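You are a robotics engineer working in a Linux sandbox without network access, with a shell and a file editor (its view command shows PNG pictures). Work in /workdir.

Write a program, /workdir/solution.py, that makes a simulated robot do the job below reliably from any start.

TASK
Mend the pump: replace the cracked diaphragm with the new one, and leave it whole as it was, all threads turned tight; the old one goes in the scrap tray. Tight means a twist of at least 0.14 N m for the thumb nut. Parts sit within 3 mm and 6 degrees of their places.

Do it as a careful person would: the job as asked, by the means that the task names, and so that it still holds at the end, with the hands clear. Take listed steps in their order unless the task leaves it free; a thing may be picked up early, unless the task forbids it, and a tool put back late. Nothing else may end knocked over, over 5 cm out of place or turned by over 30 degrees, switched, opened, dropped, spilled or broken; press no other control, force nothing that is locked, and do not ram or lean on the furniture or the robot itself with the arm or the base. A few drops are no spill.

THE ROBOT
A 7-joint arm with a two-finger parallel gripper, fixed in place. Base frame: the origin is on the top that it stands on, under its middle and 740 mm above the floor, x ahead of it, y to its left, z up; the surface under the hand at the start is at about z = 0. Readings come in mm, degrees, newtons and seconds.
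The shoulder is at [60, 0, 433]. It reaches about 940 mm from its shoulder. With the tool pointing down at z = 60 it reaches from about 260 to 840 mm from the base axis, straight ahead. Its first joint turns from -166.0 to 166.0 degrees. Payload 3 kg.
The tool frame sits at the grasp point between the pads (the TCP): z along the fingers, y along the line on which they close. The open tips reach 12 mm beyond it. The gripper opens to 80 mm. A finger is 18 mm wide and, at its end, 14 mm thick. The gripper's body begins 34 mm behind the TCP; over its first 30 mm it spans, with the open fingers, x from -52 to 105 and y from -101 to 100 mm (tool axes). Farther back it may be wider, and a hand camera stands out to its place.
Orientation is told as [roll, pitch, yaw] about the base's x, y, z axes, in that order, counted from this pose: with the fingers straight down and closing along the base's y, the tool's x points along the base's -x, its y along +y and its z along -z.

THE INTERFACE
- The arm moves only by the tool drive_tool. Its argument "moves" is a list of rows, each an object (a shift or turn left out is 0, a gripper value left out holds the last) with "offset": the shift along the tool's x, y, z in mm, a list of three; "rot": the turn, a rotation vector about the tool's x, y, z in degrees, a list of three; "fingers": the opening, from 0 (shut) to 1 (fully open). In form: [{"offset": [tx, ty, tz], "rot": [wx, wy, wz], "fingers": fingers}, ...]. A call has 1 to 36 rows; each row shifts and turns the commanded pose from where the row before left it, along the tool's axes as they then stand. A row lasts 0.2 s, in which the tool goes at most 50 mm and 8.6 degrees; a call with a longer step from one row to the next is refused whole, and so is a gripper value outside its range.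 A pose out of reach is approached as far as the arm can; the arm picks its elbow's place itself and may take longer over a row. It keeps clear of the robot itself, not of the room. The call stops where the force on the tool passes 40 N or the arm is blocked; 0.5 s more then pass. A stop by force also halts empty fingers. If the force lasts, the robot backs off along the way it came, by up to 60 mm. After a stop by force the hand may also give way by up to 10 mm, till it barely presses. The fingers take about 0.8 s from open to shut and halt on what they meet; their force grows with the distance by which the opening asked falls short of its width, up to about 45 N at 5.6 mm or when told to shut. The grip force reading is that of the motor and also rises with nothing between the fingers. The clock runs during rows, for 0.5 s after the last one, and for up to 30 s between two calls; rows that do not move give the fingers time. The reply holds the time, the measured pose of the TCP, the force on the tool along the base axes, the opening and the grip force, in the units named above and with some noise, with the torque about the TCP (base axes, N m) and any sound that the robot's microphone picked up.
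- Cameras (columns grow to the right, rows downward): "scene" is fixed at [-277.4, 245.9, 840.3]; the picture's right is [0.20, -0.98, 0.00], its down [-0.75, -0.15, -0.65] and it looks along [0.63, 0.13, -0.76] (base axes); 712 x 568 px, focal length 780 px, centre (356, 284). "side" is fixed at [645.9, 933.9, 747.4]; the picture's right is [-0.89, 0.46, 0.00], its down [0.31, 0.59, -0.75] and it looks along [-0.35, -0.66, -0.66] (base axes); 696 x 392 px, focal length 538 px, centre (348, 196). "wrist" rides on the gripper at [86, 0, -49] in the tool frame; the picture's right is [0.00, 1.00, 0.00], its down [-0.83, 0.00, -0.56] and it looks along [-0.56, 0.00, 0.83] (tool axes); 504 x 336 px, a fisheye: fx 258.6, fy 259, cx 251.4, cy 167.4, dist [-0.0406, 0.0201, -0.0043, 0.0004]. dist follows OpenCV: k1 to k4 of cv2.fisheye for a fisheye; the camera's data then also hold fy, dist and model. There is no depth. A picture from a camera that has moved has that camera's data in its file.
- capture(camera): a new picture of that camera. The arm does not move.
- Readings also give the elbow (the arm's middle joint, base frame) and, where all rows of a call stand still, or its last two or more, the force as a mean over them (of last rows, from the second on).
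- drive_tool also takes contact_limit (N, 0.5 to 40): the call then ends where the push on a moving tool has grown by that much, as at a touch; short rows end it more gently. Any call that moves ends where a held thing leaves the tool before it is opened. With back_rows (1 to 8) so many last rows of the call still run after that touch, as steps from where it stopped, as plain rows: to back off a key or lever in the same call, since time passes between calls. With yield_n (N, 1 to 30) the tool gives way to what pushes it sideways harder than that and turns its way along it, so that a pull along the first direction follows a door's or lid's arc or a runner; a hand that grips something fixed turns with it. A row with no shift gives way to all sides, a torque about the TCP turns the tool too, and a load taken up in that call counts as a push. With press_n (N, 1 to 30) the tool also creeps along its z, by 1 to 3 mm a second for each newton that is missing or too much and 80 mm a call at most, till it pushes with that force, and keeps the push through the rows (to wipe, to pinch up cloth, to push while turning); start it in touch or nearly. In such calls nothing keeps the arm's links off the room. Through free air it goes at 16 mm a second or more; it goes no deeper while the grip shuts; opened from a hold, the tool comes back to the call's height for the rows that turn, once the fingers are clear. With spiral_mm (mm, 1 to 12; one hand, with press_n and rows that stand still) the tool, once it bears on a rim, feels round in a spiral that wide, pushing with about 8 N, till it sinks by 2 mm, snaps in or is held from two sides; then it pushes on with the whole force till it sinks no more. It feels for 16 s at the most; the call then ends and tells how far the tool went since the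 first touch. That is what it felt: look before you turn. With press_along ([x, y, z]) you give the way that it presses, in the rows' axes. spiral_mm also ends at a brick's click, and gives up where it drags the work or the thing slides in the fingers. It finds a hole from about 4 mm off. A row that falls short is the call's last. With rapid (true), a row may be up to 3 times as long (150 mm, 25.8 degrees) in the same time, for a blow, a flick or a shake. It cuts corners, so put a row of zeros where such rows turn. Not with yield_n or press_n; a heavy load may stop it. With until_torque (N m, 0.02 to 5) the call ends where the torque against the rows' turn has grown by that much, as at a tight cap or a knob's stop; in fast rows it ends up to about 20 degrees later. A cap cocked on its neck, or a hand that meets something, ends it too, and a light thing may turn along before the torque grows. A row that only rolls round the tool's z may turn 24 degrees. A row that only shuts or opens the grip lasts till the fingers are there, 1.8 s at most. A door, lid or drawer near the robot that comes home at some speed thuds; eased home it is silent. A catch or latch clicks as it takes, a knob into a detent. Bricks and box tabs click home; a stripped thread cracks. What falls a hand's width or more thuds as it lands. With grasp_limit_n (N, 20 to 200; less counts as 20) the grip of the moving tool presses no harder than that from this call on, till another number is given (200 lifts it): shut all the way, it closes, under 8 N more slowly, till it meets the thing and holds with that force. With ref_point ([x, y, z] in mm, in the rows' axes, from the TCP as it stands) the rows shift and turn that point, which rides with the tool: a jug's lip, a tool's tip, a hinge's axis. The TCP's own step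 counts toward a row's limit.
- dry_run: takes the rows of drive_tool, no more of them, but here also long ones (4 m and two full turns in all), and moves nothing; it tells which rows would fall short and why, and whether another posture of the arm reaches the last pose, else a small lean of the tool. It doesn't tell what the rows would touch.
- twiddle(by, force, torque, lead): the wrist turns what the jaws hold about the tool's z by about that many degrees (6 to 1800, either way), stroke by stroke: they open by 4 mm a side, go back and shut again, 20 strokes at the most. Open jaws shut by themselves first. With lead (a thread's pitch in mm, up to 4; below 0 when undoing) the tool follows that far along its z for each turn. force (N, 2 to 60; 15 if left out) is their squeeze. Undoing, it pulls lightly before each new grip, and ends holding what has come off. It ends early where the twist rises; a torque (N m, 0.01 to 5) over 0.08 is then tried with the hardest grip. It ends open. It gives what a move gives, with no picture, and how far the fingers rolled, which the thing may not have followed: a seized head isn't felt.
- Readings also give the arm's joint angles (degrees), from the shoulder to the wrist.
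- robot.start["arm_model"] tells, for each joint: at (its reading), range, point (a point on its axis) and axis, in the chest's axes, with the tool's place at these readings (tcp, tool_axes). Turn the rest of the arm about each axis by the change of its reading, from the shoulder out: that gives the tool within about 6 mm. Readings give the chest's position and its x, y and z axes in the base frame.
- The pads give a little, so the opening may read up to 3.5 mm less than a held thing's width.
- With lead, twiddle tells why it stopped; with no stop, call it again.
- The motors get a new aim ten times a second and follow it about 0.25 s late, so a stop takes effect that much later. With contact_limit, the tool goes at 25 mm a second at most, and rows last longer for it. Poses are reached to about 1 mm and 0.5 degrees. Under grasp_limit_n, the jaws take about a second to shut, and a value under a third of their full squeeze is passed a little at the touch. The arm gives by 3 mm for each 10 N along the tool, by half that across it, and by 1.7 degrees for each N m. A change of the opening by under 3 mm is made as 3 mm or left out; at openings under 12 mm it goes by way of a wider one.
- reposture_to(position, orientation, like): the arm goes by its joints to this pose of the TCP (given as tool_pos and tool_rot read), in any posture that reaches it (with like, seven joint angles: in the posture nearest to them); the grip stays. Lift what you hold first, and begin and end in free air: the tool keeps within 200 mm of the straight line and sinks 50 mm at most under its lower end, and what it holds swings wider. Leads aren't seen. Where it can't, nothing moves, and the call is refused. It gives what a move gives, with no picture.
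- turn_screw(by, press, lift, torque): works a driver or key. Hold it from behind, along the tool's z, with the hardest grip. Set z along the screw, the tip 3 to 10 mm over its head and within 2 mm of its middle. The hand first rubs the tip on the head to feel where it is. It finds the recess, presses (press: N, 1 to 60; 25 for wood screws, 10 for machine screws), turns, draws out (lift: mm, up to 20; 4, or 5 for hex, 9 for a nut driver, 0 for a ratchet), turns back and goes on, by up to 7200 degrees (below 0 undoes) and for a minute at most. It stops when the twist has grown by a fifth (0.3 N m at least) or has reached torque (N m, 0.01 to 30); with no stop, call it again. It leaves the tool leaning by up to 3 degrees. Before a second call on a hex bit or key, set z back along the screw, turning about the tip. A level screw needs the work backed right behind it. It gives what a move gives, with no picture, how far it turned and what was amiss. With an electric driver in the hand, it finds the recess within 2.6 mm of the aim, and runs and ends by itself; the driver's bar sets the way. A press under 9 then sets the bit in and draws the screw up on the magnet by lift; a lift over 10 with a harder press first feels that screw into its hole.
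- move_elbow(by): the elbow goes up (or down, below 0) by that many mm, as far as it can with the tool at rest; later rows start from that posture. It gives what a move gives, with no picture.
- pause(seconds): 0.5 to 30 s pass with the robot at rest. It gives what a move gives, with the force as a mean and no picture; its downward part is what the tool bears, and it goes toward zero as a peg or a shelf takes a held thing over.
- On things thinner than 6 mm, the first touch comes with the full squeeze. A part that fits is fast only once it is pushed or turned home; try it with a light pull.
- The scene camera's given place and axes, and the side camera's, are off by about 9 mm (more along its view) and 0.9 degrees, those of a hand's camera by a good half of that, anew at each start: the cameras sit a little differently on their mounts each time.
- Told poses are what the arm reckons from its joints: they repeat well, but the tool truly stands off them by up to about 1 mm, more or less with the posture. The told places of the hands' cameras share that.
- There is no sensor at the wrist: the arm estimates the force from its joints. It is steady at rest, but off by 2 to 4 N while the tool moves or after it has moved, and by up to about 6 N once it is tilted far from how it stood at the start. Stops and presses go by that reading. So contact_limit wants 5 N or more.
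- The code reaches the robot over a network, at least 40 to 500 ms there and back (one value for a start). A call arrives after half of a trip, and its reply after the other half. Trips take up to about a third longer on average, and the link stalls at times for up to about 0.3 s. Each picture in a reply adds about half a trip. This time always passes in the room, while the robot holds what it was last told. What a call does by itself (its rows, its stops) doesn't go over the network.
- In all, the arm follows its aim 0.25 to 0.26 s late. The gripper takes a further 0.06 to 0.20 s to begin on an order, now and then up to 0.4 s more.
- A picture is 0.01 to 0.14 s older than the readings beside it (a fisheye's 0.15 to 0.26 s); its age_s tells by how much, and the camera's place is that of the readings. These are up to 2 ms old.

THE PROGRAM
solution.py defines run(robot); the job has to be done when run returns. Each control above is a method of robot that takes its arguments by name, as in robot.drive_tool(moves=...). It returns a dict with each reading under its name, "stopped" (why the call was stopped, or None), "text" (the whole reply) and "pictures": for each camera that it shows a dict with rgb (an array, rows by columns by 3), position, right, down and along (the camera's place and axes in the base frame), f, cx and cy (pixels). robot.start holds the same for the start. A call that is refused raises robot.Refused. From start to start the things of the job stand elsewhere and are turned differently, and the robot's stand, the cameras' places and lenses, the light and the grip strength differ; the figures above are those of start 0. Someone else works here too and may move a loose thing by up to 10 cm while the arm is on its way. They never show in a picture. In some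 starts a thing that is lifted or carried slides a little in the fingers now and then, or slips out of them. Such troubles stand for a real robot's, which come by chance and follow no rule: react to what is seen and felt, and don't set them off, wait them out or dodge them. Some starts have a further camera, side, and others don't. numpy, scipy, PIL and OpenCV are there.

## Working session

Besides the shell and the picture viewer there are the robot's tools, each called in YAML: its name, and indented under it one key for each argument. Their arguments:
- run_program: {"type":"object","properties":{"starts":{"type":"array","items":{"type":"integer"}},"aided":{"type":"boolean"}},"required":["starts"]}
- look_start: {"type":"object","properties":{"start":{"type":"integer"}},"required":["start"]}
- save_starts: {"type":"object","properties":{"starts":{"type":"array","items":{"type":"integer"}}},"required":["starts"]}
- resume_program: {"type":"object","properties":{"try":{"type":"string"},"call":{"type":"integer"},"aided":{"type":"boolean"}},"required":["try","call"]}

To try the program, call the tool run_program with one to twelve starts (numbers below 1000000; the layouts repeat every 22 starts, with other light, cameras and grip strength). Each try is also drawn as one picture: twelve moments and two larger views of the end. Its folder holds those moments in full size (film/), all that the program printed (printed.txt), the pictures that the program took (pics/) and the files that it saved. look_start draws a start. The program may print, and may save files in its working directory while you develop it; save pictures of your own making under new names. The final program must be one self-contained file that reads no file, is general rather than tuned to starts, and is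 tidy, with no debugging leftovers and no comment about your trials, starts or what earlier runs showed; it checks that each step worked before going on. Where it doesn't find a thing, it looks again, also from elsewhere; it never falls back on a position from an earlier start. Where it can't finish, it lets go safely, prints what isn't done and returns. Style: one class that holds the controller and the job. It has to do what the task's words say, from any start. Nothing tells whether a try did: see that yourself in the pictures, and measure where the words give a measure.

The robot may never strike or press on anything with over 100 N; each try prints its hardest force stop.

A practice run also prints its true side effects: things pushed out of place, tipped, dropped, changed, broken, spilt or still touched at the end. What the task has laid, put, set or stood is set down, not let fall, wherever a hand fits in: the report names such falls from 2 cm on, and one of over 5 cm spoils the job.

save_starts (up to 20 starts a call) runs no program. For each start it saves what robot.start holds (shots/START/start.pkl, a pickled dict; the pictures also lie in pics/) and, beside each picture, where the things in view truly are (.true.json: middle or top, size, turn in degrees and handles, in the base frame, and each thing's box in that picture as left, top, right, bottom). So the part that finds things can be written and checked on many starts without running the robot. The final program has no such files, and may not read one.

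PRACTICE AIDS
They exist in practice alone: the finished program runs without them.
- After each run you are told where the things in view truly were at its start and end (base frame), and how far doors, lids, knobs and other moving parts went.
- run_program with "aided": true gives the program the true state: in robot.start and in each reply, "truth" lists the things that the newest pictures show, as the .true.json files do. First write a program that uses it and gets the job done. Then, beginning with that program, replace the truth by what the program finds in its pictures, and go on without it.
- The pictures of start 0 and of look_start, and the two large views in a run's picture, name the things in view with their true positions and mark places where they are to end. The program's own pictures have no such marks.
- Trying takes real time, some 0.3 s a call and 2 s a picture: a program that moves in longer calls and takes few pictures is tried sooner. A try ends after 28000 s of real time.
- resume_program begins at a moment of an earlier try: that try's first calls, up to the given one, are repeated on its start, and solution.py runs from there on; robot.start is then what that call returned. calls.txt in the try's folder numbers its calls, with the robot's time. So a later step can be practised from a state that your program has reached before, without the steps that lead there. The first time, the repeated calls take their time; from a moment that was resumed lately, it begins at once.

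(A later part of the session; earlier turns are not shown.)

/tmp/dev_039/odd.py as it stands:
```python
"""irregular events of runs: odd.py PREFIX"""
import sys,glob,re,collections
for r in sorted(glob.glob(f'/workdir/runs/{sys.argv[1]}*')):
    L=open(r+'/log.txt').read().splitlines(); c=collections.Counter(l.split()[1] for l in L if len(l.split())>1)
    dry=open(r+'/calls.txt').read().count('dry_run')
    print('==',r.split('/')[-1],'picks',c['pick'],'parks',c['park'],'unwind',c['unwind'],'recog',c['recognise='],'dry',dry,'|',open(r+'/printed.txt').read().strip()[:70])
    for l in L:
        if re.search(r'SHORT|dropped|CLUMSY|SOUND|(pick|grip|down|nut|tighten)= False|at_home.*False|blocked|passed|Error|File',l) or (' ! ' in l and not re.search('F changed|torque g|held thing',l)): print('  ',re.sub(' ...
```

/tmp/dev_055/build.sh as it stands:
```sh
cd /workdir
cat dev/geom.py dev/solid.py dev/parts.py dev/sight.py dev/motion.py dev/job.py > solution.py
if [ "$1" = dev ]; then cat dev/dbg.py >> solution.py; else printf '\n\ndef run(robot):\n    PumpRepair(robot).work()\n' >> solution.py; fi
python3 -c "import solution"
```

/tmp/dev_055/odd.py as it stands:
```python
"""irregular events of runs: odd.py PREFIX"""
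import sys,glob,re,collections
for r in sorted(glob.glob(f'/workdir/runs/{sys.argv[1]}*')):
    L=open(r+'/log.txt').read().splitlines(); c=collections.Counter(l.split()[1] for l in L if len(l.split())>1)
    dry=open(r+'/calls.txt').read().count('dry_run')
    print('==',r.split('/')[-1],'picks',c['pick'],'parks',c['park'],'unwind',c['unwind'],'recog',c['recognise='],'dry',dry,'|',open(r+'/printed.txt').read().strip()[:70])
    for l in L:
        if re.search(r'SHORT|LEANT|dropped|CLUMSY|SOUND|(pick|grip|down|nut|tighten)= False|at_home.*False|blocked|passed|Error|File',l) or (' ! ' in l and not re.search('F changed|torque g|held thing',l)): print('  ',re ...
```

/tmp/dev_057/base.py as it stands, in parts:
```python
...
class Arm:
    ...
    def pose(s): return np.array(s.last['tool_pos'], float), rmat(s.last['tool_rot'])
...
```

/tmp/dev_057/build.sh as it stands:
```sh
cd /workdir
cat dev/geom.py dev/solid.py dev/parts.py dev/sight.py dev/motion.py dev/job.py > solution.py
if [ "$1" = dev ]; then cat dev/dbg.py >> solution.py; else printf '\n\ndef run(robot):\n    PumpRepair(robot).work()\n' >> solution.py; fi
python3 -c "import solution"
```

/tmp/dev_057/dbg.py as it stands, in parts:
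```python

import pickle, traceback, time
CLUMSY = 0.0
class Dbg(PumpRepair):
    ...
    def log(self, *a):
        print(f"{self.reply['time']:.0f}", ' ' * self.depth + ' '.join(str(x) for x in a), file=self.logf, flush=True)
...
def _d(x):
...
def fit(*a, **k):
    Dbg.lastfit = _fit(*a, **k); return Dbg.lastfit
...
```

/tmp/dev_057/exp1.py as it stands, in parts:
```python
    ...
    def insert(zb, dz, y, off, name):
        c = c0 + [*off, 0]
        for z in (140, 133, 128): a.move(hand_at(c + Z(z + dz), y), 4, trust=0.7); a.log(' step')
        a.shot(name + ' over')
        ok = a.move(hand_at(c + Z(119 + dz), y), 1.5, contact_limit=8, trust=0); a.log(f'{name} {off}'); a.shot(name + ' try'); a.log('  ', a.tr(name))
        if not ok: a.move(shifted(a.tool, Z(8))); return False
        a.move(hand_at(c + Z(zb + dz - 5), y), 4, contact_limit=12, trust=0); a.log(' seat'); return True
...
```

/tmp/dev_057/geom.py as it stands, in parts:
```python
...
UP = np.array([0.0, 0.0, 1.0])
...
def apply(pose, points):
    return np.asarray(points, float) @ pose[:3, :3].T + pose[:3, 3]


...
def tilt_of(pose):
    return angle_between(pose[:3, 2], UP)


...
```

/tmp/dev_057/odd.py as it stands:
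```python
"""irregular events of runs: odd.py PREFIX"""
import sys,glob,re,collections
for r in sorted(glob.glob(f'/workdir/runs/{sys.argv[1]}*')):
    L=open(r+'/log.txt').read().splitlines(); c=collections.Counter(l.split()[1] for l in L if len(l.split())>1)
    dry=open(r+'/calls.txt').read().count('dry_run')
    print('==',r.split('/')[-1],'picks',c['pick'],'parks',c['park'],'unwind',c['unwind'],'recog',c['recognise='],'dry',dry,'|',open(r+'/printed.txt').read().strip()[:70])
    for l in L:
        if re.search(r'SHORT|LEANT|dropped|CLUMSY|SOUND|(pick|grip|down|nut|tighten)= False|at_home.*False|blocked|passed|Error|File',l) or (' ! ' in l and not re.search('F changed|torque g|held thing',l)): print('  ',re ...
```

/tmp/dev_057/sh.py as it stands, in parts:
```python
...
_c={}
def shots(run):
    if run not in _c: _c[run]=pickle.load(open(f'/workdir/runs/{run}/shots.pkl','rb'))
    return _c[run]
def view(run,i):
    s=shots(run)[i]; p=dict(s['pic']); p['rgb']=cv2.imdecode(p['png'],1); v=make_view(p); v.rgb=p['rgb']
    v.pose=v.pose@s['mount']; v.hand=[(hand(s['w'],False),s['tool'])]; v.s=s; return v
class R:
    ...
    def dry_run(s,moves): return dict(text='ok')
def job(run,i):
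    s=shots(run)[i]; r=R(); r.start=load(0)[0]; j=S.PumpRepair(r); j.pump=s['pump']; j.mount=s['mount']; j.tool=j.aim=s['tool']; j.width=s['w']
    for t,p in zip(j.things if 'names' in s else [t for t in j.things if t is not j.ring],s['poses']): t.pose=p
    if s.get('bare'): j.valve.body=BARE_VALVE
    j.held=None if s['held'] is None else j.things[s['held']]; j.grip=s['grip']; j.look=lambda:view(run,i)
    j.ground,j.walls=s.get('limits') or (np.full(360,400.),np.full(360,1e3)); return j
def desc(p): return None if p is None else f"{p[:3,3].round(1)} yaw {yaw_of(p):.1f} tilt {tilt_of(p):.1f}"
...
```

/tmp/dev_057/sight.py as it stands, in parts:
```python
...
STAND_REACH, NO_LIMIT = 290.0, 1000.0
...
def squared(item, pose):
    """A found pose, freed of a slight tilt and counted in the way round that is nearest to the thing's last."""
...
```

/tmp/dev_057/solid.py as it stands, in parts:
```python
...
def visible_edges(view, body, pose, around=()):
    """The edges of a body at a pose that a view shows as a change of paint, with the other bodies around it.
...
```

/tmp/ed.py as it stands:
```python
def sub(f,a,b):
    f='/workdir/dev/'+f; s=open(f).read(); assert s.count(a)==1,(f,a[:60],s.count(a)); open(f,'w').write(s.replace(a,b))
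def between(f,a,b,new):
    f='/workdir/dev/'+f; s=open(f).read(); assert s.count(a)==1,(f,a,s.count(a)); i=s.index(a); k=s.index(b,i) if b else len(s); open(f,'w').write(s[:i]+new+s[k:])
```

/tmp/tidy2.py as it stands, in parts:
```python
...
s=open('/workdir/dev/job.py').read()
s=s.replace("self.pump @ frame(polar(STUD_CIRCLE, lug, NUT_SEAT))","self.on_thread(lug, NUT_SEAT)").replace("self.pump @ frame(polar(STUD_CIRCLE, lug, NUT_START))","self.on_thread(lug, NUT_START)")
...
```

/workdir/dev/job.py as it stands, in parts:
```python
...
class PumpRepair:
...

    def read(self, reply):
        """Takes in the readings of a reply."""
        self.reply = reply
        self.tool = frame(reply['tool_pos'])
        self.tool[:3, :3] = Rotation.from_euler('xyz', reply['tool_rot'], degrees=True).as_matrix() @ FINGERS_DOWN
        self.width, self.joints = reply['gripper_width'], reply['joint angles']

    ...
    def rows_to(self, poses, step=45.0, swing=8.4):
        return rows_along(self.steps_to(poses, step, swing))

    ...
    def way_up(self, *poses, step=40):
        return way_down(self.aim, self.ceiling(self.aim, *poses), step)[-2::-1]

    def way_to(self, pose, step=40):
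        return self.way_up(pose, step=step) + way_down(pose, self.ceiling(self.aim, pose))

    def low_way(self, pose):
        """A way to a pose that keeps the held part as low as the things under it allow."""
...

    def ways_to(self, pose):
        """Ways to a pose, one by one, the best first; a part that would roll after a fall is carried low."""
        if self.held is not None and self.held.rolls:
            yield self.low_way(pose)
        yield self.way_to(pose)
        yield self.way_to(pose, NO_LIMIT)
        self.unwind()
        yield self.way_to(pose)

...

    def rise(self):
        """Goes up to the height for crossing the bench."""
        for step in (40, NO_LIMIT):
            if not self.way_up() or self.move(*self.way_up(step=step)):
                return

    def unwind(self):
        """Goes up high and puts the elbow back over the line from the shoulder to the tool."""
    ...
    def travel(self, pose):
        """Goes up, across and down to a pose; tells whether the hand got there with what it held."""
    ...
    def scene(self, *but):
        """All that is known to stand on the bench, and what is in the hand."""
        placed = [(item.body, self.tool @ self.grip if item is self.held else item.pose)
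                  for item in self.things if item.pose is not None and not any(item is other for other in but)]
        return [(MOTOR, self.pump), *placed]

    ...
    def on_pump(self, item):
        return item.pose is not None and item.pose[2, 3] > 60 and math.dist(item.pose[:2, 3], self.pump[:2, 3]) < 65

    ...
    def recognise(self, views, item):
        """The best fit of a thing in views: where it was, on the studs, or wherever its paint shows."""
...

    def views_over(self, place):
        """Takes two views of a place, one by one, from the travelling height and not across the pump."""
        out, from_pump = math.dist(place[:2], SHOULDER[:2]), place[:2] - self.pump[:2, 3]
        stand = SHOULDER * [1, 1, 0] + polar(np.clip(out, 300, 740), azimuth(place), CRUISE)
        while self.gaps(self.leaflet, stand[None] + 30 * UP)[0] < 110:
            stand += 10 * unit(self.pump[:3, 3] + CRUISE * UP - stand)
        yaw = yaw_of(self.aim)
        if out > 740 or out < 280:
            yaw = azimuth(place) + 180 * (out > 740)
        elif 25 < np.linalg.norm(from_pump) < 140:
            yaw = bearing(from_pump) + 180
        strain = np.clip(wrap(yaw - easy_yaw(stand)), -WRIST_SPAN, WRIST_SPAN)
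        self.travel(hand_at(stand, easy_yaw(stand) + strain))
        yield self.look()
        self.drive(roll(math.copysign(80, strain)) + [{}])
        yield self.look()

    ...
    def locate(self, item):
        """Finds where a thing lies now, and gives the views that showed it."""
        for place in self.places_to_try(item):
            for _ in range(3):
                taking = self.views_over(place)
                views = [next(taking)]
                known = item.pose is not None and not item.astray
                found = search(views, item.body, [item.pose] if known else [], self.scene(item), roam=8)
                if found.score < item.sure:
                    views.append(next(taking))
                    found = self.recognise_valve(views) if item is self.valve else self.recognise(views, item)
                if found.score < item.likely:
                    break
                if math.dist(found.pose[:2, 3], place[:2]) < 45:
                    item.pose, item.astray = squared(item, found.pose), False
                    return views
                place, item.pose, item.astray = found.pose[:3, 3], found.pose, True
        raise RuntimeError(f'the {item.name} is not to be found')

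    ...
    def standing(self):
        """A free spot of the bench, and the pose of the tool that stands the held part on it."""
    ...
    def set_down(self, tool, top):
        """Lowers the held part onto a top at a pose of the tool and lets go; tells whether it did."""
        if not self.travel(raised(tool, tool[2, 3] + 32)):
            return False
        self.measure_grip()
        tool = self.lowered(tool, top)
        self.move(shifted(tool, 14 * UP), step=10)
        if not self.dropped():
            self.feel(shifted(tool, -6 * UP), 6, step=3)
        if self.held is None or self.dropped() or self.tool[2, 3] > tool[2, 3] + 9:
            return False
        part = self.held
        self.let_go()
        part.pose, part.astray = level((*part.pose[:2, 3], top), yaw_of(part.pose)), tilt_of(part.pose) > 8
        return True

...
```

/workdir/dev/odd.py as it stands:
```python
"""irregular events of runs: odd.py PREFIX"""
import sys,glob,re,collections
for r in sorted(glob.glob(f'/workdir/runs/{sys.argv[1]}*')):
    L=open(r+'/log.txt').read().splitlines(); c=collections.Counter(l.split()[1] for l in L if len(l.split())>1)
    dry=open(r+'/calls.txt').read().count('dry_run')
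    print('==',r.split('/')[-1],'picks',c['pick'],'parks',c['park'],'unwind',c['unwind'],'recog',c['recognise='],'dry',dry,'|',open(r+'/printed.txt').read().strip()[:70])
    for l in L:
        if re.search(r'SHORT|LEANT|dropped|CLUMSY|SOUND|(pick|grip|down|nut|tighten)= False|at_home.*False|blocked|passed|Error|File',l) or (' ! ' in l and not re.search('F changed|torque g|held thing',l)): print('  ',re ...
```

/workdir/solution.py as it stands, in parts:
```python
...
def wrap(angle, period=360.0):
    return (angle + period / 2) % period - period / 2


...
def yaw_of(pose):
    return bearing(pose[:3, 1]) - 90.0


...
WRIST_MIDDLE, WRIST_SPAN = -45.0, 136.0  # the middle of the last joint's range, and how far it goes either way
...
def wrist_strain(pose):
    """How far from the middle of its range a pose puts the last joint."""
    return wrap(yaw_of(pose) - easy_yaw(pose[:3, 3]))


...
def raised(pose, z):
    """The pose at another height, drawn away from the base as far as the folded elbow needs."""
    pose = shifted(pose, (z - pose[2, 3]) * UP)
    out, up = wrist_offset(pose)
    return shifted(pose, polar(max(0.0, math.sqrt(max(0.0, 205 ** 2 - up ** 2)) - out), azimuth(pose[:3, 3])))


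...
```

```bash
cd /workdir; cat > /tmp/e93.py <<'EOF'
import sys; sys.path.insert(0,'/tmp')
from ed import *
sub('job.py','''    def views_over(self, place):''','''    def catch_up(self, view, but):
        """Notes the new places of the other things on the bench that a view shows to have been moved."""
        for item in (self.tray, *self.parts):
            if item is but or item is self.held or item.pose is None or self.on_pump(item):
                continue
            around = self.scene(item)
            if len(visible_edges(view, item.body, item.pose, around).pixel) > 30:
                there = fit([view], item.body, item.pose, around, (1, 1, 0, 0, 0, 1), (3,))
                found = there if there.score > item.sure else self.recognise([view], item)
                if found.score > max(item.sure, there.score + 0.15):
                    item.pose = squared(item, found.pose)

    def views_over(self, place):''')
sub('job.py','''                views = [next(taking)]
''','''                views = [next(taking)]
                self.catch_up(views[0], item)
''')
EOF
python3 /tmp/e93.py; sh dev/build.sh dev; cat > /tmp/t93.py <<'EOF'
import sys; sys.path.insert(0,'/workdir/dev')
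from sh import *
import glob,os,time,re
from multiprocessing import Pool
def one(run):
    SH=shots(run); out=[]; T=0;n=0
    L=open(f'/workdir/runs/{run}/log.txt').read()
    for m in re.finditer(r'locate= (\w+) #(\d+)',L):
        i=int(m[2]); s=SH[i]
        if s['pump'] is None: continue
        j=job(run,i); before=[t.pose for t in j.things]
        c=[t for t in j.things if t.name.startswith(m[1])]
        place=s['tool'][:2,3]; but=min(c,key=lambda t:1e9 if t.pose is None else math.dist(t.pose[:2,3],place))
        t0=time.time(); j.catch_up(view(run,i),but); T+=time.time()-t0; n+=1
        for t,b in zip(j.things,before):
            if t.pose is not b:
                tr=[x for x in s['truth'] or [] if x['name']==t.name and 'centre' in x]
                d=min([math.dist(x['centre'][:2],apply(t.pose,t.height/2*UP)[:2]) for x in tr],default=-1)
                d0=min([math.dist(x['centre'][:2],apply(b,t.height/2*UP)[:2]) for x in tr],default=-1)
                out.append(f"#{i} {t.name.split()[-1]} moved {math.dist(b[:2,3],t.pose[:2,3]):.0f} err {d0:.0f}->{d:.0f} t{tilt_of(t.pose):.0f}")
    sys.modules['sh']._c.clear()
    return f"{run} n{n} {T/max(n,1):.1f}s "+'; '.join(out[:5])+(f' ..{len(out)}' if len(out)>5 else '')
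if __name__=='__main__':
    runs=[os.path.basename(p) for k in sys.argv[1].split(',') for p in sorted(glob.glob(f'/workdir/runs/{k}*'))]
    with Pool(2) as p:
        for l in p.imap(one,runs): print(l,flush=True)
EOF
OMP_NUM_THREADS=1 timeout 570 python3 /tmp/t93.py 058,052,038
```

```text
058_start880111 n4 0.8s 
058_start880112 n4 0.2s 
058_start880113 n4 0.6s #20 tray moved 15 err 7->12 t0
058_start880114 n5 0.8s #22 nut moved 229 err 0->3 t0
058_start880115 n13 0.5s #9 tray moved 5 err 4->2 t0
058_start880116 n13 0.5s #17 tray moved 3 err 4->2 t0; #18 tray moved 3 err 4->2 t0; #64 tray moved 3 err 4->2 t0
058_start880117 n15 0.2s #43 tray moved 4 err 4->1 t0
058_start880118 n12 0.3s #17 nut moved 225 err 1->2 t0
058_start880119 n7 0.2s 
058_start880121 n4 0.3s 
058_start880128 n5 0.5s 
058_start880129 n18 0.8s #9 tray moved 17 err 16->1 t0; #12 tray moved 16 err 16->0 t0; #25 tray moved 18 err 16->1 t0; #53 tray moved 24 err 23->1 t0; #68 tray moved 26 err 25->1 t0
052_start155 n21 0.9s #32 plate moved 11 err 10->14 t0; #37 nut moved 1 err 0->1 t0; #37 tray moved 6 err 1->6 t0; #64 tray moved 3 err 1->3 t0
052_start160 n22 1.0s #64 nut moved 12 err 1->2 t90; #73 tray moved 3 err 1->3 t0
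052_start161 n21 0.6s #17 tray moved 6 err 5->1 t0; #18 nut moved 11 err 1->5 t90; #24 tray moved 5 err 5->7 t0; #55 nut moved 1 err 1->1 t0
052_start165 n22 0.4s #13 tray moved 3 err 2->0 t0
052_start166 n21 0.4s #17 tray moved 3 err 4->1 t0
052_start167 n21 0.8s 
052_start170 n21 0.6s #48 nut moved 13 err 1->5 t90
052_start172 n21 0.9s 
052_start173 n22 0.8s 
052_start175 n21 0.8s 
052_start240 n21 0.6s #13 nut moved 0 err 1->1 t0
052_start880064 n30 0.7s #18 nut moved 8 err 1->5 t68; #59 nut moved 11 err 1->2 t90; #117 nut moved 234 err 1->1 t180; #123 nut moved 231 err 1->0 t180; #129 nut moved 233 err 1->1 t180 ..8
038_start133 n23 0.9s #9 tray moved 7 err 4->6 t0
038_start135 n25 0.6s #21 nut moved 11 err 15->1 t90; #29 nut moved 11 err 15->1 t90; #35 nut moved 10 err 15->1 t90; #36 nut moved 11 err 15->1 t90; #42 nut moved 12 err 15->3 t90 ..9
038_start136 n21 0.8s #51 tray moved 6 err 1->6 t0; #58 nut moved 28 err 1->16 t68; #64 tray moved 5 err 1->4 t0
038_start137 n21 0.6s #51 tray moved 5 err 2->7 t0; #64 tray moved 5 err 2->7 t0
038_start138 n21 1.1s 
038_start141 n22 0.8s 
038_start144 n21 0.7s #41 nut moved 12 err 1->2 t90; #44 nut moved 22 err 1->21 t180
038_start146 n21 0.4s #18 nut moved 12 err 1->1 t90; #41 nut moved 12 err 1->1 t90
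038_start150 n21 0.7s #29 nut moved 0 err 0->0 t0; #45 tray moved 4 err 1->4 t0
038_start151 n23 0.7s #64 tray moved 6 err 2->3 t0
038_start153 n21 0.4s 
```

```bash
cd /workdir; awk '$2>=333 && $2<=347' runs/058_start880117/calls.txt | tr '\n' ';'
```

```text
162 334.1 s drive_tool;163 334.2 s capture;164 334.8 s dry_run;165 343.0 s drive_tool;166 343.1 s capture;167 345.7 s drive_tool;168 346.5 s drive_tool;
```

```bash
cd /workdir; cat > /tmp/e94.py <<'EOF'
import sys; sys.path.insert(0,'/tmp')
from ed import *
sub('job.py','''        """Notes the new places of the other things on the bench that a view shows to have been moved."""
        for item in (self.tray, *self.parts):
            if item is but or item is self.held or item.pose is None or self.on_pump(item):
                continue
            around = self.scene(item)
            if len(visible_edges(view, item.body, item.pose, around).pixel) > 30:
''','''        """Notes the new places of other things on the bench under the hand that a view shows to have been moved."""
        for item in (self.tray, *self.parts):
            if item is but or item.pose is None or self.on_pump(item):
                continue
            around, near = self.scene(item), math.dist(item.pose[:2, 3], self.tool[:2, 3]) < 220
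            if near and len(visible_edges(view, item.body, item.pose, around).pixel) > 30:
''')
sub('job.py','''                self.catch_up(views[0], item)
''','''                if item.shunned or item.fell:
                    self.catch_up(views[0], item)
''')
EOF
python3 /tmp/e94.py; sh dev/build.sh dev; cat > /tmp/t94.py <<'EOF'
import sys; sys.path.insert(0,'/workdir/dev')
from sh import *
j=job('058_start880117',37); j.joints=[0]*6+[WRIST_MIDDLE-wrist_strain(j.aim)]
print(desc(j.aim))
j0=job('058_start880117',36); j0.joints=[0]*6+[WRIST_MIDDLE-wrist_strain(j0.aim)]; j0.grip=j.grip
j0.reachable=lambda t: math.dist(t[:2,3],(337.4,221.4))<2 and abs(wrap(yaw_of(t)+7.3))<2
spot,tool=j0.standing(); print(spot,desc(tool))
goal=raised(tool,tool[2,3]+32); way=j.low_way(goal)
print([ (round(p[2,3]),round(180-tilt_of(p))) for p in way])
R={'low':j.rows_to(way),'low3':j.rows_to(way[::-3][::-1],150,40),'high':j.rows_to(j.way_to(goal)),'high_coarse':j.rows_to(j.way_to(goal),150,40)}
open('/workdir/solution.py','w').write(f'''R={R!r}
def run(robot):
    for k in R: print(k,len(R[k]),robot.dry_run(moves=R[k])['text'][:230])
    r=robot.drive_tool(moves=R['high']+[{{}}]); print(r['tool_pos'],r['joint angles'])
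''')
EOF
python3 /tmp/t94.py
```

```text
[347.8 220.5  74.6] yaw -7.2 tilt 179.9
[347.79 220.72   0.  ] [337.4 221.4  19.2] yaw -7.3 tilt 134.0
[(75, 0), (62, 8), (62, 15), (62, 23), (62, 31), (61, 38), (60, 46), (51, 46)]
```

resume_program:
  try: "058_start880117"
  call: 166
  aided: true

```text
start 880117: the program ran to its end; ended at 345 s after 5 calls; force stops 0; side effects: dp nut0 is still touched; picture: runs/059_start880117/film.png
truly, at the start (base frame, mm): new diaphragm middle [496.0, 461.0, 6.0], turned 139.0 degrees; valve plate middle [406.0, 371.0, 100.0], turned -135.0 degrees; pump head middle [406.0, 371.0, 121.0], turned -135.0 degrees; thumb nut middle [428.0, 350.0, 131.0], turned -135.0 degrees; thumb nut middle [410.0, 417.0, 131.0], turned -135.0 degrees; thumb nut middle [361.0, 368.0, 131.0], turned -135.0 degrees; cracked diaphragm middle [406.0, 371.0, 86.0], turned -135.0 degrees; scrap top [223.0, 131.0, 4.0], turned -132.0 degrees
truly, at the end (base frame, mm): new diaphragm middle [496.0, 461.0, 6.0], turned 139.0 degrees; valve plate middle [406.0, 371.0, 100.0], turned -135.0 degrees; seal ring middle [400.0, 378.0, 107.0], turned -135.0 degrees; pump head middle [406.0, 371.0, 121.0], turned -135.0 degrees; thumb nut middle [345.0, 220.0, 168.0], turned 137.0 degrees; thumb nut middle [282.0, 245.0, 13.0], turned 69.0 degrees; thumb nut middle [361.0, 368.0, 131.0], turned -135.0 degrees; cracked diaphragm middle [406.0, 371.0, 86.0], turned -135.0 degrees; scrap top [223.0, 131.0, 4.0], turned -132.0 degrees; scrap tray middle [223.0, 131.0, 14.0], turned -132.0 degrees; leaflet middle [646.0, 217.0, 133.0], turned -118.0 degrees
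low 8 would fall short: row 4, 5, 6, 7 (row 4: joint 5, 6 at its end (1 is at the shoulder); short by 1.0 mm and 5.0 degrees; another posture of the arm reaches the last pose)
low3 3 would fall short: row 2, 3 (row 2: joint 5, 6 at its end (1 is at the shoulder); short by 2.0 mm and 13.0 degrees; another posture of the arm reaches the last pose)
high 12 would fall short: row 5, 6, 7, 8, 9 (row 5: joint 5, 6 at its end (1 is at the shoulder); short by 2.0 mm and 8.0 degrees; another posture of the arm reaches the last pose)
high_coarse 8 would fall short: row 4, 5, 6, 7, 8 (row 4: joint 5, 6 at its end (1 is at the shoulder); short by 3.0 mm and 16.0 degrees; another posture of the arm reaches the last pose)
[345.1, 220.5, 171.7] [10.9, 30.4, 28.5, 126.1, 163.6, -32.9, -121.8]
```

```bash
cd /workdir; cat > /tmp/e95.py <<'EOF'
import sys; sys.path.insert(0,'/tmp')
from ed import *
between('job.py','    def ways_to(self, pose):','    def rise(self):','''    def short_rows(self, way):
        """Asks on which legs of a way the arm would fall short."""
        text = self.robot.dry_run(moves=self.rows_to(way, 150, 40))['text']
        return [int(row) for row in re.findall(r'\\d+', text.partition('(')[0])] if 'fall short' in text else []

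    def reachable(self, pose, *further):
        """Tells whether the arm, once it is up, gets to a pose and on through further ones."""
        return all(row <= len(self.way_up(pose)) for row in self.short_rows([*self.way_to(pose), *further]))

    def ways_to(self, pose):
        """Ways to a pose, one by one, the best first; a part that would roll after a fall is carried low."""
        if self.held is not None and self.held.rolls:
            way = self.low_way(pose)
            if not self.short_rows(way[:-1:2] + way[-1:]):
                yield way
        yield self.way_to(pose)
        yield self.way_to(pose, NO_LIMIT)
        self.unwind()
        yield self.way_to(pose)

''')
sub('job.py','''        if not self.travel(raised(tool, tool[2, 3] + 32)):
            return False
''','''        if not (self.reachable(tool) and self.travel(raised(tool, tool[2, 3] + 32))):
            return False
''')
sub('dbg.py',"    def read(self, reply):","""    def short_rows(self, way):
        r = super().short_rows(way)
        if r and sys._getframe(1).f_code.co_name == 'ways_to': self.log('LOWFAIL', r, _d(way[0]), _d(way[-1]))
        return r
    def catch_up(self, view, but):
        before = [t.pose for t in self.things]; super().catch_up(view, but)
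        for t, b in zip(self.things, before):
            if t.pose is not b: self.log('MOVED', t.name, _d(b), _d(t.pose))
    def read(self, reply):""")
sub('dbg.py',"import pickle, traceback, time","import pickle, traceback, time, sys")
sub('odd.py',"SHORT|LEANT","SHORT|LOWFAIL|MOVED|LEANT")
EOF
python3 /tmp/e95.py; sh dev/build.sh dev
```

```text
(no output)
```

run_program:
  starts: [243,880231,880232,880233,880234,880235,880236,880237,880238,880239,880240,880241]
  aided: true

```text
start 243: the program ran to its end; ended at 902 s after 527 calls; force stops 0; side effects: none; picture: runs/060_start243/film.png
truly, at the start (base frame, mm): new diaphragm middle [337.0, 339.0, 6.0], turned 178.0 degrees; valve plate middle [230.0, 406.0, 100.0], turned 45.0 degrees; seal ring middle [237.0, 400.0, 107.0], turned 45.0 degrees; pump head middle [230.0, 406.0, 121.0], turned 45.0 degrees; thumb nut middle [209.0, 428.0, 131.0], turned 45.0 degrees; thumb nut middle [226.0, 361.0, 131.0], turned 45.0 degrees; thumb nut middle [275.0, 410.0, 131.0], turned 45.0 degrees; cracked diaphragm middle [230.0, 406.0, 86.0], turned 45.0 degrees; scrap top [414.0, 647.0, 4.0], turned 48.0 degrees; leaflet middle [89.0, 525.0, 133.0], turned 44.0 degrees
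truly, at the end (base frame, mm): new diaphragm middle [235.0, 390.0, 86.0], turned 165.0 degrees; valve plate middle [229.0, 407.0, 100.0], turned 45.0 degrees; seal ring middle [236.0, 401.0, 106.0], turned 45.0 degrees; pump head middle [229.0, 407.0, 120.0], turned 45.0 degrees; thumb nut middle [209.0, 428.0, 130.0], turned -22.0 degrees; thumb nut middle [226.0, 361.0, 130.0], turned -2.0 degrees; thumb nut middle [275.0, 410.0, 130.0], turned -7.0 degrees; cracked diaphragm middle [404.0, 650.0, 10.0], turned 76.0 degrees; scrap top [414.0, 647.0, 4.0], turned 48.0 degrees; leaflet middle [89.0, 525.0, 133.0], turned 44.0 degrees; scrap tray middle [414.0, 647.0, 14.0], turned 48.0 degrees
The pump is mended.

start 880231: the program ran to its end; ended at 1067 s after 531 calls; force stops 0; side effects: none; picture: runs/060_start880231/film.png
truly, at the start (base frame, mm): new diaphragm middle [506.0, 488.0, 6.0], turned 116.0 degrees; valve plate middle [477.0, 301.0, 100.0], turned -135.0 degrees; seal ring middle [470.0, 307.0, 107.0], turned -135.0 degrees; pump head middle [477.0, 301.0, 121.0], turned -135.0 degrees; thumb nut middle [499.0, 279.0, 131.0], turned -135.0 degrees; thumb nut middle [481.0, 346.0, 131.0], turned -135.0 degrees; thumb nut middle [432.0, 297.0, 131.0], turned -135.0 degrees; cracked diaphragm middle [477.0, 301.0, 86.0], turned -135.0 degrees; scrap top [293.0, 60.0, 4.0], turned -132.0 degrees
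truly, at the end (base frame, mm): new diaphragm middle [461.0, 304.0, 86.0], turned 105.0 degrees; valve plate middle [478.0, 301.0, 100.0], turned -135.0 degrees; seal ring middle [472.0, 308.0, 106.0], turned -135.0 degrees; pump head middle [477.0, 301.0, 120.0], turned -135.0 degrees; thumb nut middle [499.0, 279.0, 130.0], turned 145.0 degrees; thumb nut middle [481.0, 346.0, 130.0], turned -174.0 degrees; thumb nut middle [432.0, 297.0, 130.0], turned 178.0 degrees; cracked diaphragm middle [315.0, 66.0, 10.0], turned 151.0 degrees; scrap top [293.0, 60.0, 4.0], turned -132.0 degrees; leaflet middle [715.0, 140.0, 133.0], turned -118.0 degrees; scrap tray middle [293.0, 60.0, 14.0], turned -132.0 degrees
The pump is mended.

start 880232: the program ran to its end; ended at 1115 s after 552 calls; force stops 0; side effects: none; picture: runs/060_start880232/film.png
truly, at the start (base frame, mm): new diaphragm middle [486.0, 484.0, 6.0], turned -9.0 degrees; valve plate middle [406.0, 371.0, 100.0], turned -135.0 degrees; pump head middle [406.0, 371.0, 121.0], turned -135.0 degrees; thumb nut middle [428.0, 350.0, 131.0], turned -135.0 degrees; thumb nut middle [410.0, 417.0, 131.0], turned -135.0 degrees; thumb nut middle [361.0, 368.0, 131.0], turned -135.0 degrees; cracked diaphragm middle [406.0, 371.0, 86.0], turned -135.0 degrees; scrap top [223.0, 131.0, 4.0], turned -132.0 degrees; leaflet middle [641.0, 293.0, 133.0], turned -151.0 degrees; scrap tray middle [223.0, 131.0, 14.0], turned -132.0 degrees
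truly, at the end (base frame, mm): new diaphragm middle [391.0, 376.0, 86.0], turned 105.0 degrees; valve plate middle [407.0, 372.0, 100.0], turned -135.0 degrees; seal ring middle [401.0, 379.0, 106.0], turned -135.0 degrees; pump head middle [406.0, 372.0, 120.0], turned -134.0 degrees; thumb nut middle [428.0, 350.0, 130.0], turned 149.0 degrees; thumb nut middle [410.0, 417.0, 130.0], turned 161.0 degrees; thumb nut middle [361.0, 368.0, 130.0], turned 69.0 degrees; cracked diaphragm middle [238.0, 146.0, 10.0], turned 145.0 degrees; scrap top [223.0, 131.0, 4.0], turned -132.0 degrees; leaflet middle [643.0, 288.0, 133.0], turned -150.0 degrees; scrap tray middle [223.0, 131.0, 14.0], turned -132.0 degrees
The pump is mended.

start 880233: the program ran to its end; ended at 993 s after 527 calls; force stops 0; side effects: none; picture: runs/060_start880233/film.png
truly, at the start (base frame, mm): new diaphragm middle [269.0, 242.0, 6.0], turned -87.0 degrees; valve plate middle [336.0, 371.0, 100.0], turned 45.0 degrees; seal ring middle [343.0, 364.0, 107.0], turned 45.0 degrees; pump head middle [336.0, 371.0, 121.0], turned 45.0 degrees; thumb nut middle [315.0, 393.0, 131.0], turned 45.0 degrees; thumb nut middle [333.0, 326.0, 131.0], turned 45.0 degrees; thumb nut middle [382.0, 375.0, 131.0], turned 45.0 degrees; cracked diaphragm middle [336.0, 371.0, 86.0], turned 45.0 degrees; scrap top [520.0, 612.0, 4.0], turned 48.0 degrees; leaflet middle [203.0, 684.0, 133.0], turned 42.0 degrees
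truly, at the end (base frame, mm): new diaphragm middle [352.0, 367.0, 86.0], turned -75.0 degrees; valve plate middle [336.0, 371.0, 100.0], turned 44.0 degrees; seal ring middle [343.0, 365.0, 106.0], turned 44.0 degrees; pump head middle [336.0, 371.0, 120.0], turned 45.0 degrees; thumb nut middle [315.0, 393.0, 130.0], turned -44.0 degrees; thumb nut middle [333.0, 326.0, 130.0], turned -20.0 degrees; thumb nut middle [382.0, 375.0, 130.0], turned -26.0 degrees; cracked diaphragm middle [510.0, 616.0, 10.0], turned 68.0 degrees; scrap top [520.0, 612.0, 4.0], turned 48.0 degrees; leaflet middle [203.0, 684.0, 133.0], turned 42.0 degrees; scrap tray middle [520.0, 612.0, 14.0], turned 48.0 degrees
The pump is mended.

start 880234: the program ran to its end; ended at 897 s after 531 calls; force stops 0; side effects: none; picture: runs/060_start880234/film.png
truly, at the start (base frame, mm): new diaphragm middle [517.0, 205.0, 6.0], turned 17.0 degrees; valve plate middle [477.0, 301.0, 100.0], turned -135.0 degrees; pump head middle [477.0, 301.0, 121.0], turned -135.0 degrees; thumb nut middle [499.0, 279.0, 131.0], turned -135.0 degrees; thumb nut middle [481.0, 346.0, 131.0], turned -135.0 degrees; thumb nut middle [432.0, 297.0, 131.0], turned -135.0 degrees; cracked diaphragm middle [477.0, 301.0, 86.0], turned -135.0 degrees; scrap top [293.0, 60.0, 4.0], turned -132.0 degrees; leaflet middle [633.0, 45.0, 133.0], turned -138.0 degrees
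truly, at the end (base frame, mm): new diaphragm middle [474.0, 317.0, 86.0], turned -15.0 degrees; valve plate middle [478.0, 301.0, 100.0], turned -134.0 degrees; pump head middle [477.0, 301.0, 120.0], turned -136.0 degrees; thumb nut middle [499.0, 279.0, 130.0], turned -160.0 degrees; thumb nut middle [481.0, 346.0, 130.0], turned -174.0 degrees; thumb nut middle [432.0, 297.0, 130.0], turned 171.0 degrees; cracked diaphragm middle [292.0, 50.0, 10.0], turned 180.0 degrees; scrap top [293.0, 60.0, 4.0], turned -132.0 degrees; leaflet middle [633.0, 45.0, 133.0], turned -138.0 degrees; scrap tray middle [293.0, 60.0, 14.0], turned -132.0 degrees
The pump is mended.

start 880235: the program ran to its end; ended at 1121 s after 560 calls; force stops 0; side effects: none; picture: runs/060_start880235/film.png
truly, at the start (base frame, mm): new diaphragm middle [663.0, 486.0, 6.0], turned 79.0 degrees; valve plate middle [477.0, 301.0, 100.0], turned -135.0 degrees; pump head middle [477.0, 301.0, 121.0], turned -135.0 degrees; thumb nut middle [499.0, 279.0, 131.0], turned -135.0 degrees; thumb nut middle [481.0, 346.0, 131.0], turned -135.0 degrees; thumb nut middle [432.0, 297.0, 131.0], turned -135.0 degrees; cracked diaphragm middle [477.0, 301.0, 86.0], turned -135.0 degrees; scrap top [293.0, 60.0, 4.0], turned -132.0 degrees; leaflet middle [697.0, 115.0, 133.0], turned -124.0 degrees; scrap tray middle [293.0, 60.0, 14.0], turned -132.0 degrees
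truly, at the end (base frame, mm): new diaphragm middle [462.0, 305.0, 86.0], turned 105.0 degrees; valve plate middle [478.0, 301.0, 100.0], turned -135.0 degrees; pump head middle [477.0, 300.0, 120.0], turned -135.0 degrees; thumb nut middle [499.0, 279.0, 130.0], turned 145.0 degrees; thumb nut middle [481.0, 346.0, 130.0], turned 178.0 degrees; thumb nut middle [432.0, 297.0, 130.0], turned -173.0 degrees; cracked diaphragm middle [308.0, 59.0, 10.0], turned 150.0 degrees; scrap top [293.0, 60.0, 4.0], turned -132.0 degrees; leaflet middle [697.0, 115.0, 133.0], turned -124.0 degrees; scrap tray middle [293.0, 60.0, 14.0], turned -132.0 degrees
The pump is mended.

start 880236: the program ran to its end; ended at 912 s after 533 calls; force stops 0; side effects: none; picture: runs/060_start880236/film.png
truly, at the start (base frame, mm): new diaphragm middle [295.0, -125.0, 6.0], turned 108.0 degrees; valve plate middle [450.0, -75.0, 100.0], turned 0.0 degrees; pump head middle [450.0, -75.0, 121.0], turned 0.0 degrees; thumb nut middle [450.0, -45.0, 131.0], turned 0.0 degrees; thumb nut middle [415.0, -105.0, 131.0], turned 0.0 degrees; thumb nut middle [485.0, -105.0, 131.0], turned 0.0 degrees; cracked diaphragm middle [450.0, -75.0, 86.0], turned 0.0 degrees; scrap top [750.0, -35.0, 4.0], turned 3.0 degrees
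truly, at the end (base frame, mm): new diaphragm middle [441.0, -90.0, 86.0], turned 120.0 degrees; valve plate middle [450.0, -75.0, 100.0], turned -1.0 degrees; pump head middle [450.0, -75.0, 120.0], turned 0.0 degrees; thumb nut middle [450.0, -45.0, 130.0], turned -72.0 degrees; thumb nut middle [415.0, -105.0, 130.0], turned -54.0 degrees; thumb nut middle [485.0, -105.0, 130.0], turned -60.0 degrees; cracked diaphragm middle [748.0, -27.0, 10.0], turned 12.0 degrees; scrap top [750.0, -35.0, 4.0], turned 3.0 degrees; leaflet middle [458.0, 230.0, 133.0], turned -2.0 degrees; scrap tray middle [750.0, -35.0, 14.0], turned 3.0 degrees
The pump is mended.

start 880237: the program ran to its end; ended at 930 s after 559 calls; force stops 0; side effects: none; picture: runs/060_start880237/film.png
truly, at the start (base frame, mm): new diaphragm middle [454.0, 484.0, 6.0], turned 134.0 degrees; valve plate middle [406.0, 371.0, 100.0], turned -135.0 degrees; seal ring middle [400.0, 378.0, 107.0], turned -135.0 degrees; pump head middle [406.0, 371.0, 121.0], turned -135.0 degrees; thumb nut middle [428.0, 350.0, 131.0], turned -135.0 degrees; thumb nut middle [410.0, 417.0, 131.0], turned -135.0 degrees; thumb nut middle [361.0, 368.0, 131.0], turned -135.0 degrees; cracked diaphragm middle [406.0, 371.0, 86.0], turned -135.0 degrees; scrap top [223.0, 131.0, 4.0], turned -132.0 degrees; scrap tray middle [223.0, 131.0, 14.0], turned -132.0 degrees; leaflet middle [612.0, 201.0, 133.0], turned -126.0 degrees
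truly, at the end (base frame, mm): new diaphragm middle [391.0, 376.0, 86.0], turned 105.0 degrees; valve plate middle [407.0, 371.0, 100.0], turned -135.0 degrees; seal ring middle [400.0, 378.0, 106.0], turned -135.0 degrees; pump head middle [407.0, 372.0, 120.0], turned -135.0 degrees; thumb nut middle [428.0, 350.0, 130.0], turned 162.0 degrees; thumb nut middle [410.0, 417.0, 130.0], turned 165.0 degrees; thumb nut middle [361.0, 368.0, 130.0], turned 155.0 degrees; cracked diaphragm middle [244.0, 139.0, 10.0], turned 142.0 degrees; scrap top [223.0, 131.0, 4.0], turned -132.0 degrees; leaflet middle [612.0, 201.0, 133.0], turned -126.0 degrees; scrap tray middle [223.0, 131.0, 14.0], turned -132.0 degrees
The pump is mended.

start 880238: the program ran to its end; ended at 980 s after 565 calls; force stops 0; side effects: none; picture: runs/060_start880238/film.png
truly, at the start (base frame, mm): new diaphragm middle [362.0, 259.0, 6.0], turned 116.0 degrees; valve plate middle [230.0, 336.0, 100.0], turned 45.0 degrees; seal ring middle [237.0, 329.0, 107.0], turned 45.0 degrees; pump head middle [230.0, 336.0, 121.0], turned 45.0 degrees; thumb nut middle [209.0, 357.0, 131.0], turned 45.0 degrees; thumb nut middle [226.0, 290.0, 131.0], turned 45.0 degrees; thumb nut middle [275.0, 339.0, 131.0], turned 45.0 degrees; cracked diaphragm middle [230.0, 336.0, 86.0], turned 45.0 degrees; scrap top [414.0, 576.0, 4.0], turned 48.0 degrees
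truly, at the end (base frame, mm): new diaphragm middle [234.0, 319.0, 86.0], turned 165.0 degrees; valve plate middle [231.0, 335.0, 100.0], turned 45.0 degrees; pump head middle [229.0, 335.0, 120.0], turned 45.0 degrees; thumb nut middle [209.0, 357.0, 130.0], turned -36.0 degrees; thumb nut middle [226.0, 290.0, 130.0], turned -1.0 degrees; thumb nut middle [275.0, 339.0, 130.0], turned -121.0 degrees; cracked diaphragm middle [406.0, 579.0, 10.0], turned 73.0 degrees; scrap top [414.0, 576.0, 4.0], turned 48.0 degrees; leaflet middle [62.0, 575.0, 133.0], turned 54.0 degrees; scrap tray middle [414.0, 576.0, 14.0], turned 48.0 degrees
The pump is mended.

start 880239: the program ran to its end; ended at 1000 s after 591 calls; force stops 1, the hardest at 40 N; side effects: none; picture: runs/060_start880239/film.png
truly, at the start (base frame, mm): new diaphragm middle [301.0, 222.0, 6.0], turned 71.0 degrees; valve plate middle [350.0, 125.0, 100.0], turned 0.0 degrees; seal ring middle [350.0, 115.0, 107.0], turned 0.0 degrees; pump head middle [350.0, 125.0, 121.0], turned 0.0 degrees; thumb nut middle [350.0, 155.0, 131.0], turned 0.0 degrees; thumb nut middle [315.0, 95.0, 131.0], turned 0.0 degrees; thumb nut middle [385.0, 95.0, 131.0], turned 0.0 degrees; cracked diaphragm middle [350.0, 125.0, 86.0], turned 0.0 degrees; scrap top [650.0, 165.0, 4.0], turned 3.0 degrees; leaflet middle [340.0, 441.0, 133.0], turned 5.0 degrees
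truly, at the end (base frame, mm): new diaphragm middle [341.0, 111.0, 86.0], turned 120.0 degrees; valve plate middle [350.0, 125.0, 100.0], turned -1.0 degrees; seal ring middle [350.0, 115.0, 106.0], turned -1.0 degrees; pump head middle [349.0, 124.0, 120.0], turned 0.0 degrees; thumb nut middle [350.0, 155.0, 130.0], turned -48.0 degrees; thumb nut middle [315.0, 95.0, 130.0], turned 95.0 degrees; thumb nut middle [385.0, 95.0, 130.0], turned -55.0 degrees; cracked diaphragm middle [646.0, 175.0, 10.0], turned 31.0 degrees; scrap top [650.0, 165.0, 4.0], turned 3.0 degrees; leaflet middle [340.0, 441.0, 133.0], turned 5.0 degrees; scrap tray middle [650.0, 165.0, 14.0], turned 3.0 degrees
The thumb nut slipped from the fingers.
The thumb nut slipped from the fingers.
The pump is mended.

start 880240: the program ran to its end; ended at 1048 s after 530 calls; force stops 0; side effects: none; picture: runs/060_start880240/film.png
truly, at the start (base frame, mm): new diaphragm middle [12.0, 347.0, 6.0], turned 13.0 degrees; valve plate middle [75.0, 500.0, 100.0], turned 90.0 degrees; pump head middle [75.0, 500.0, 121.0], turned 90.0 degrees; thumb nut middle [45.0, 500.0, 131.0], turned 90.0 degrees; thumb nut middle [105.0, 465.0, 131.0], turned 90.0 degrees; thumb nut middle [105.0, 535.0, 131.0], turned 90.0 degrees; cracked diaphragm middle [75.0, 500.0, 86.0], turned 90.0 degrees; scrap top [35.0, 800.0, 4.0], turned 93.0 degrees; leaflet middle [-222.0, 478.0, 133.0], turned 97.0 degrees; scrap tray middle [35.0, 800.0, 14.0], turned 93.0 degrees
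truly, at the end (base frame, mm): new diaphragm middle [90.0, 508.0, 86.0], turned -30.0 degrees; valve plate middle [75.0, 500.0, 100.0], turned 90.0 degrees; pump head middle [76.0, 500.0, 120.0], turned 90.0 degrees; thumb nut middle [45.0, 500.0, 130.0], turned 6.0 degrees; thumb nut middle [105.0, 465.0, 130.0], turned 39.0 degrees; thumb nut middle [105.0, 535.0, 130.0], turned 72.0 degrees; cracked diaphragm middle [23.0, 799.0, 10.0], turned 107.0 degrees; scrap top [31.0, 796.0, 4.0], turned 93.0 degrees; leaflet middle [-222.0, 478.0, 133.0], turned 97.0 degrees; scrap tray middle [31.0, 796.0, 14.0], turned 93.0 degrees
The pump is mended.

start 880241: the program ran to its end; ended at 998 s after 562 calls; force stops 0; side effects: none; picture: runs/060_start880241/film.png
truly, at the start (base frame, mm): new diaphragm middle [313.0, 432.0, 6.0], turned -94.0 degrees; valve plate middle [230.0, 336.0, 100.0], turned 45.0 degrees; seal ring middle [237.0, 329.0, 107.0], turned 45.0 degrees; pump head middle [230.0, 336.0, 121.0], turned 45.0 degrees; thumb nut middle [209.0, 357.0, 131.0], turned 45.0 degrees; thumb nut middle [226.0, 290.0, 131.0], turned 45.0 degrees; thumb nut middle [275.0, 339.0, 131.0], turned 45.0 degrees; cracked diaphragm middle [230.0, 336.0, 86.0], turned 45.0 degrees; scrap top [414.0, 576.0, 4.0], turned 48.0 degrees; scrap tray middle [414.0, 576.0, 14.0], turned 48.0 degrees; leaflet middle [85.0, 644.0, 133.0], turned 41.0 degrees
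truly, at the end (base frame, mm): new diaphragm middle [235.0, 320.0, 86.0], turned 165.0 degrees; valve plate middle [230.0, 335.0, 100.0], turned 45.0 degrees; seal ring middle [237.0, 328.0, 106.0], turned 45.0 degrees; pump head middle [230.0, 336.0, 120.0], turned 45.0 degrees; thumb nut middle [209.0, 357.0, 130.0], turned -28.0 degrees; thumb nut middle [226.0, 290.0, 130.0], turned -18.0 degrees; thumb nut middle [275.0, 339.0, 130.0], turned -37.0 degrees; cracked diaphragm middle [404.0, 579.0, 10.0], turned 74.0 degrees; scrap top [414.0, 576.0, 4.0], turned 48.0 degrees; leaflet middle [85.0, 644.0, 133.0], turned 41.0 degrees; scrap tray middle [414.0, 576.0, 14.0], turned 48.0 degrees
The thumb nut slipped from the fingers.
The thumb nut slipped from the fingers.
The pump is mended.
```

```bash
cd /workdir; python3 dev/odd.py 060 2>&1 | tail -60; cat dev/build.sh; ls
```

```text
== 060_start243 picks 9 parks 5 unwind 0 recog 6 dry 30 | The pump is mended.
== 060_start880231 picks 9 parks 5 unwind 2 recog 6 dry 30 | The pump is mended.
== 060_start880232 picks 9 parks 5 unwind 1 recog 6 dry 53 | The pump is mended.
== 060_start880233 picks 9 parks 5 unwind 0 recog 6 dry 30 | The pump is mended.
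== 060_start880234 picks 9 parks 5 unwind 1 recog 7 dry 30 | The pump is mended.
== 060_start880235 picks 10 parks 6 unwind 1 recog 6 dry 41 | The pump is mended.
== 060_start880236 picks 9 parks 5 unwind 2 recog 7 dry 30 | The pump is mended.
== 060_start880237 picks 9 parks 5 unwind 2 recog 7 dry 56 | The pump is mended.
== 060_start880238 picks 11 parks 6 unwind 0 recog 11 dry 36 | The pump is mended.
   681 pick= False w23.8
   724 start_nut= False 
== 060_start880239 picks 11 parks 6 unwind 1 recog 13 dry 38 | The thumb nut slipped from the fingers.
The thumb nut slipped from the
   582 dropped= True 
   582 start_nut= False 
   626 start_nut= False 
   654 ! [314.5, 95.5, 153.4] -42 w 23.6 q -65 10 row 2: F passed its limit at 40 N (the readings are from aft
   657 dropped= True 
   657 start_nut= False 
   938 ! [330.7, 100.6, 187.6] 174 w 33.7 q -74 -121 SHORT
   940 ! [330.2, 100.9, 187.1] 174 w 33.7 q -74 -121 SHORT
== 060_start880240 picks 9 parks 5 unwind 0 recog 7 dry 31 | The pump is mended.
== 060_start880241 picks 11 parks 6 unwind 0 recog 9 dry 35 | The thumb nut slipped from the fingers.
The thumb nut slipped from the
   283 dropped= True 
   699 dropped= True 
   699 pick= False w23.5
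   733 start_nut= False 
cd /workdir
cat dev/geom.py dev/solid.py dev/parts.py dev/sight.py dev/motion.py dev/job.py > solution.py
if [ "$1" = dev ]; then cat dev/dbg.py >> solution.py; else printf '\n\ndef run(robot):\n    PumpRepair(robot).work()\n' >> solution.py; fi
python3 -c "import solution"
dev
pics
runs
shots
solution.py
start0
v
```

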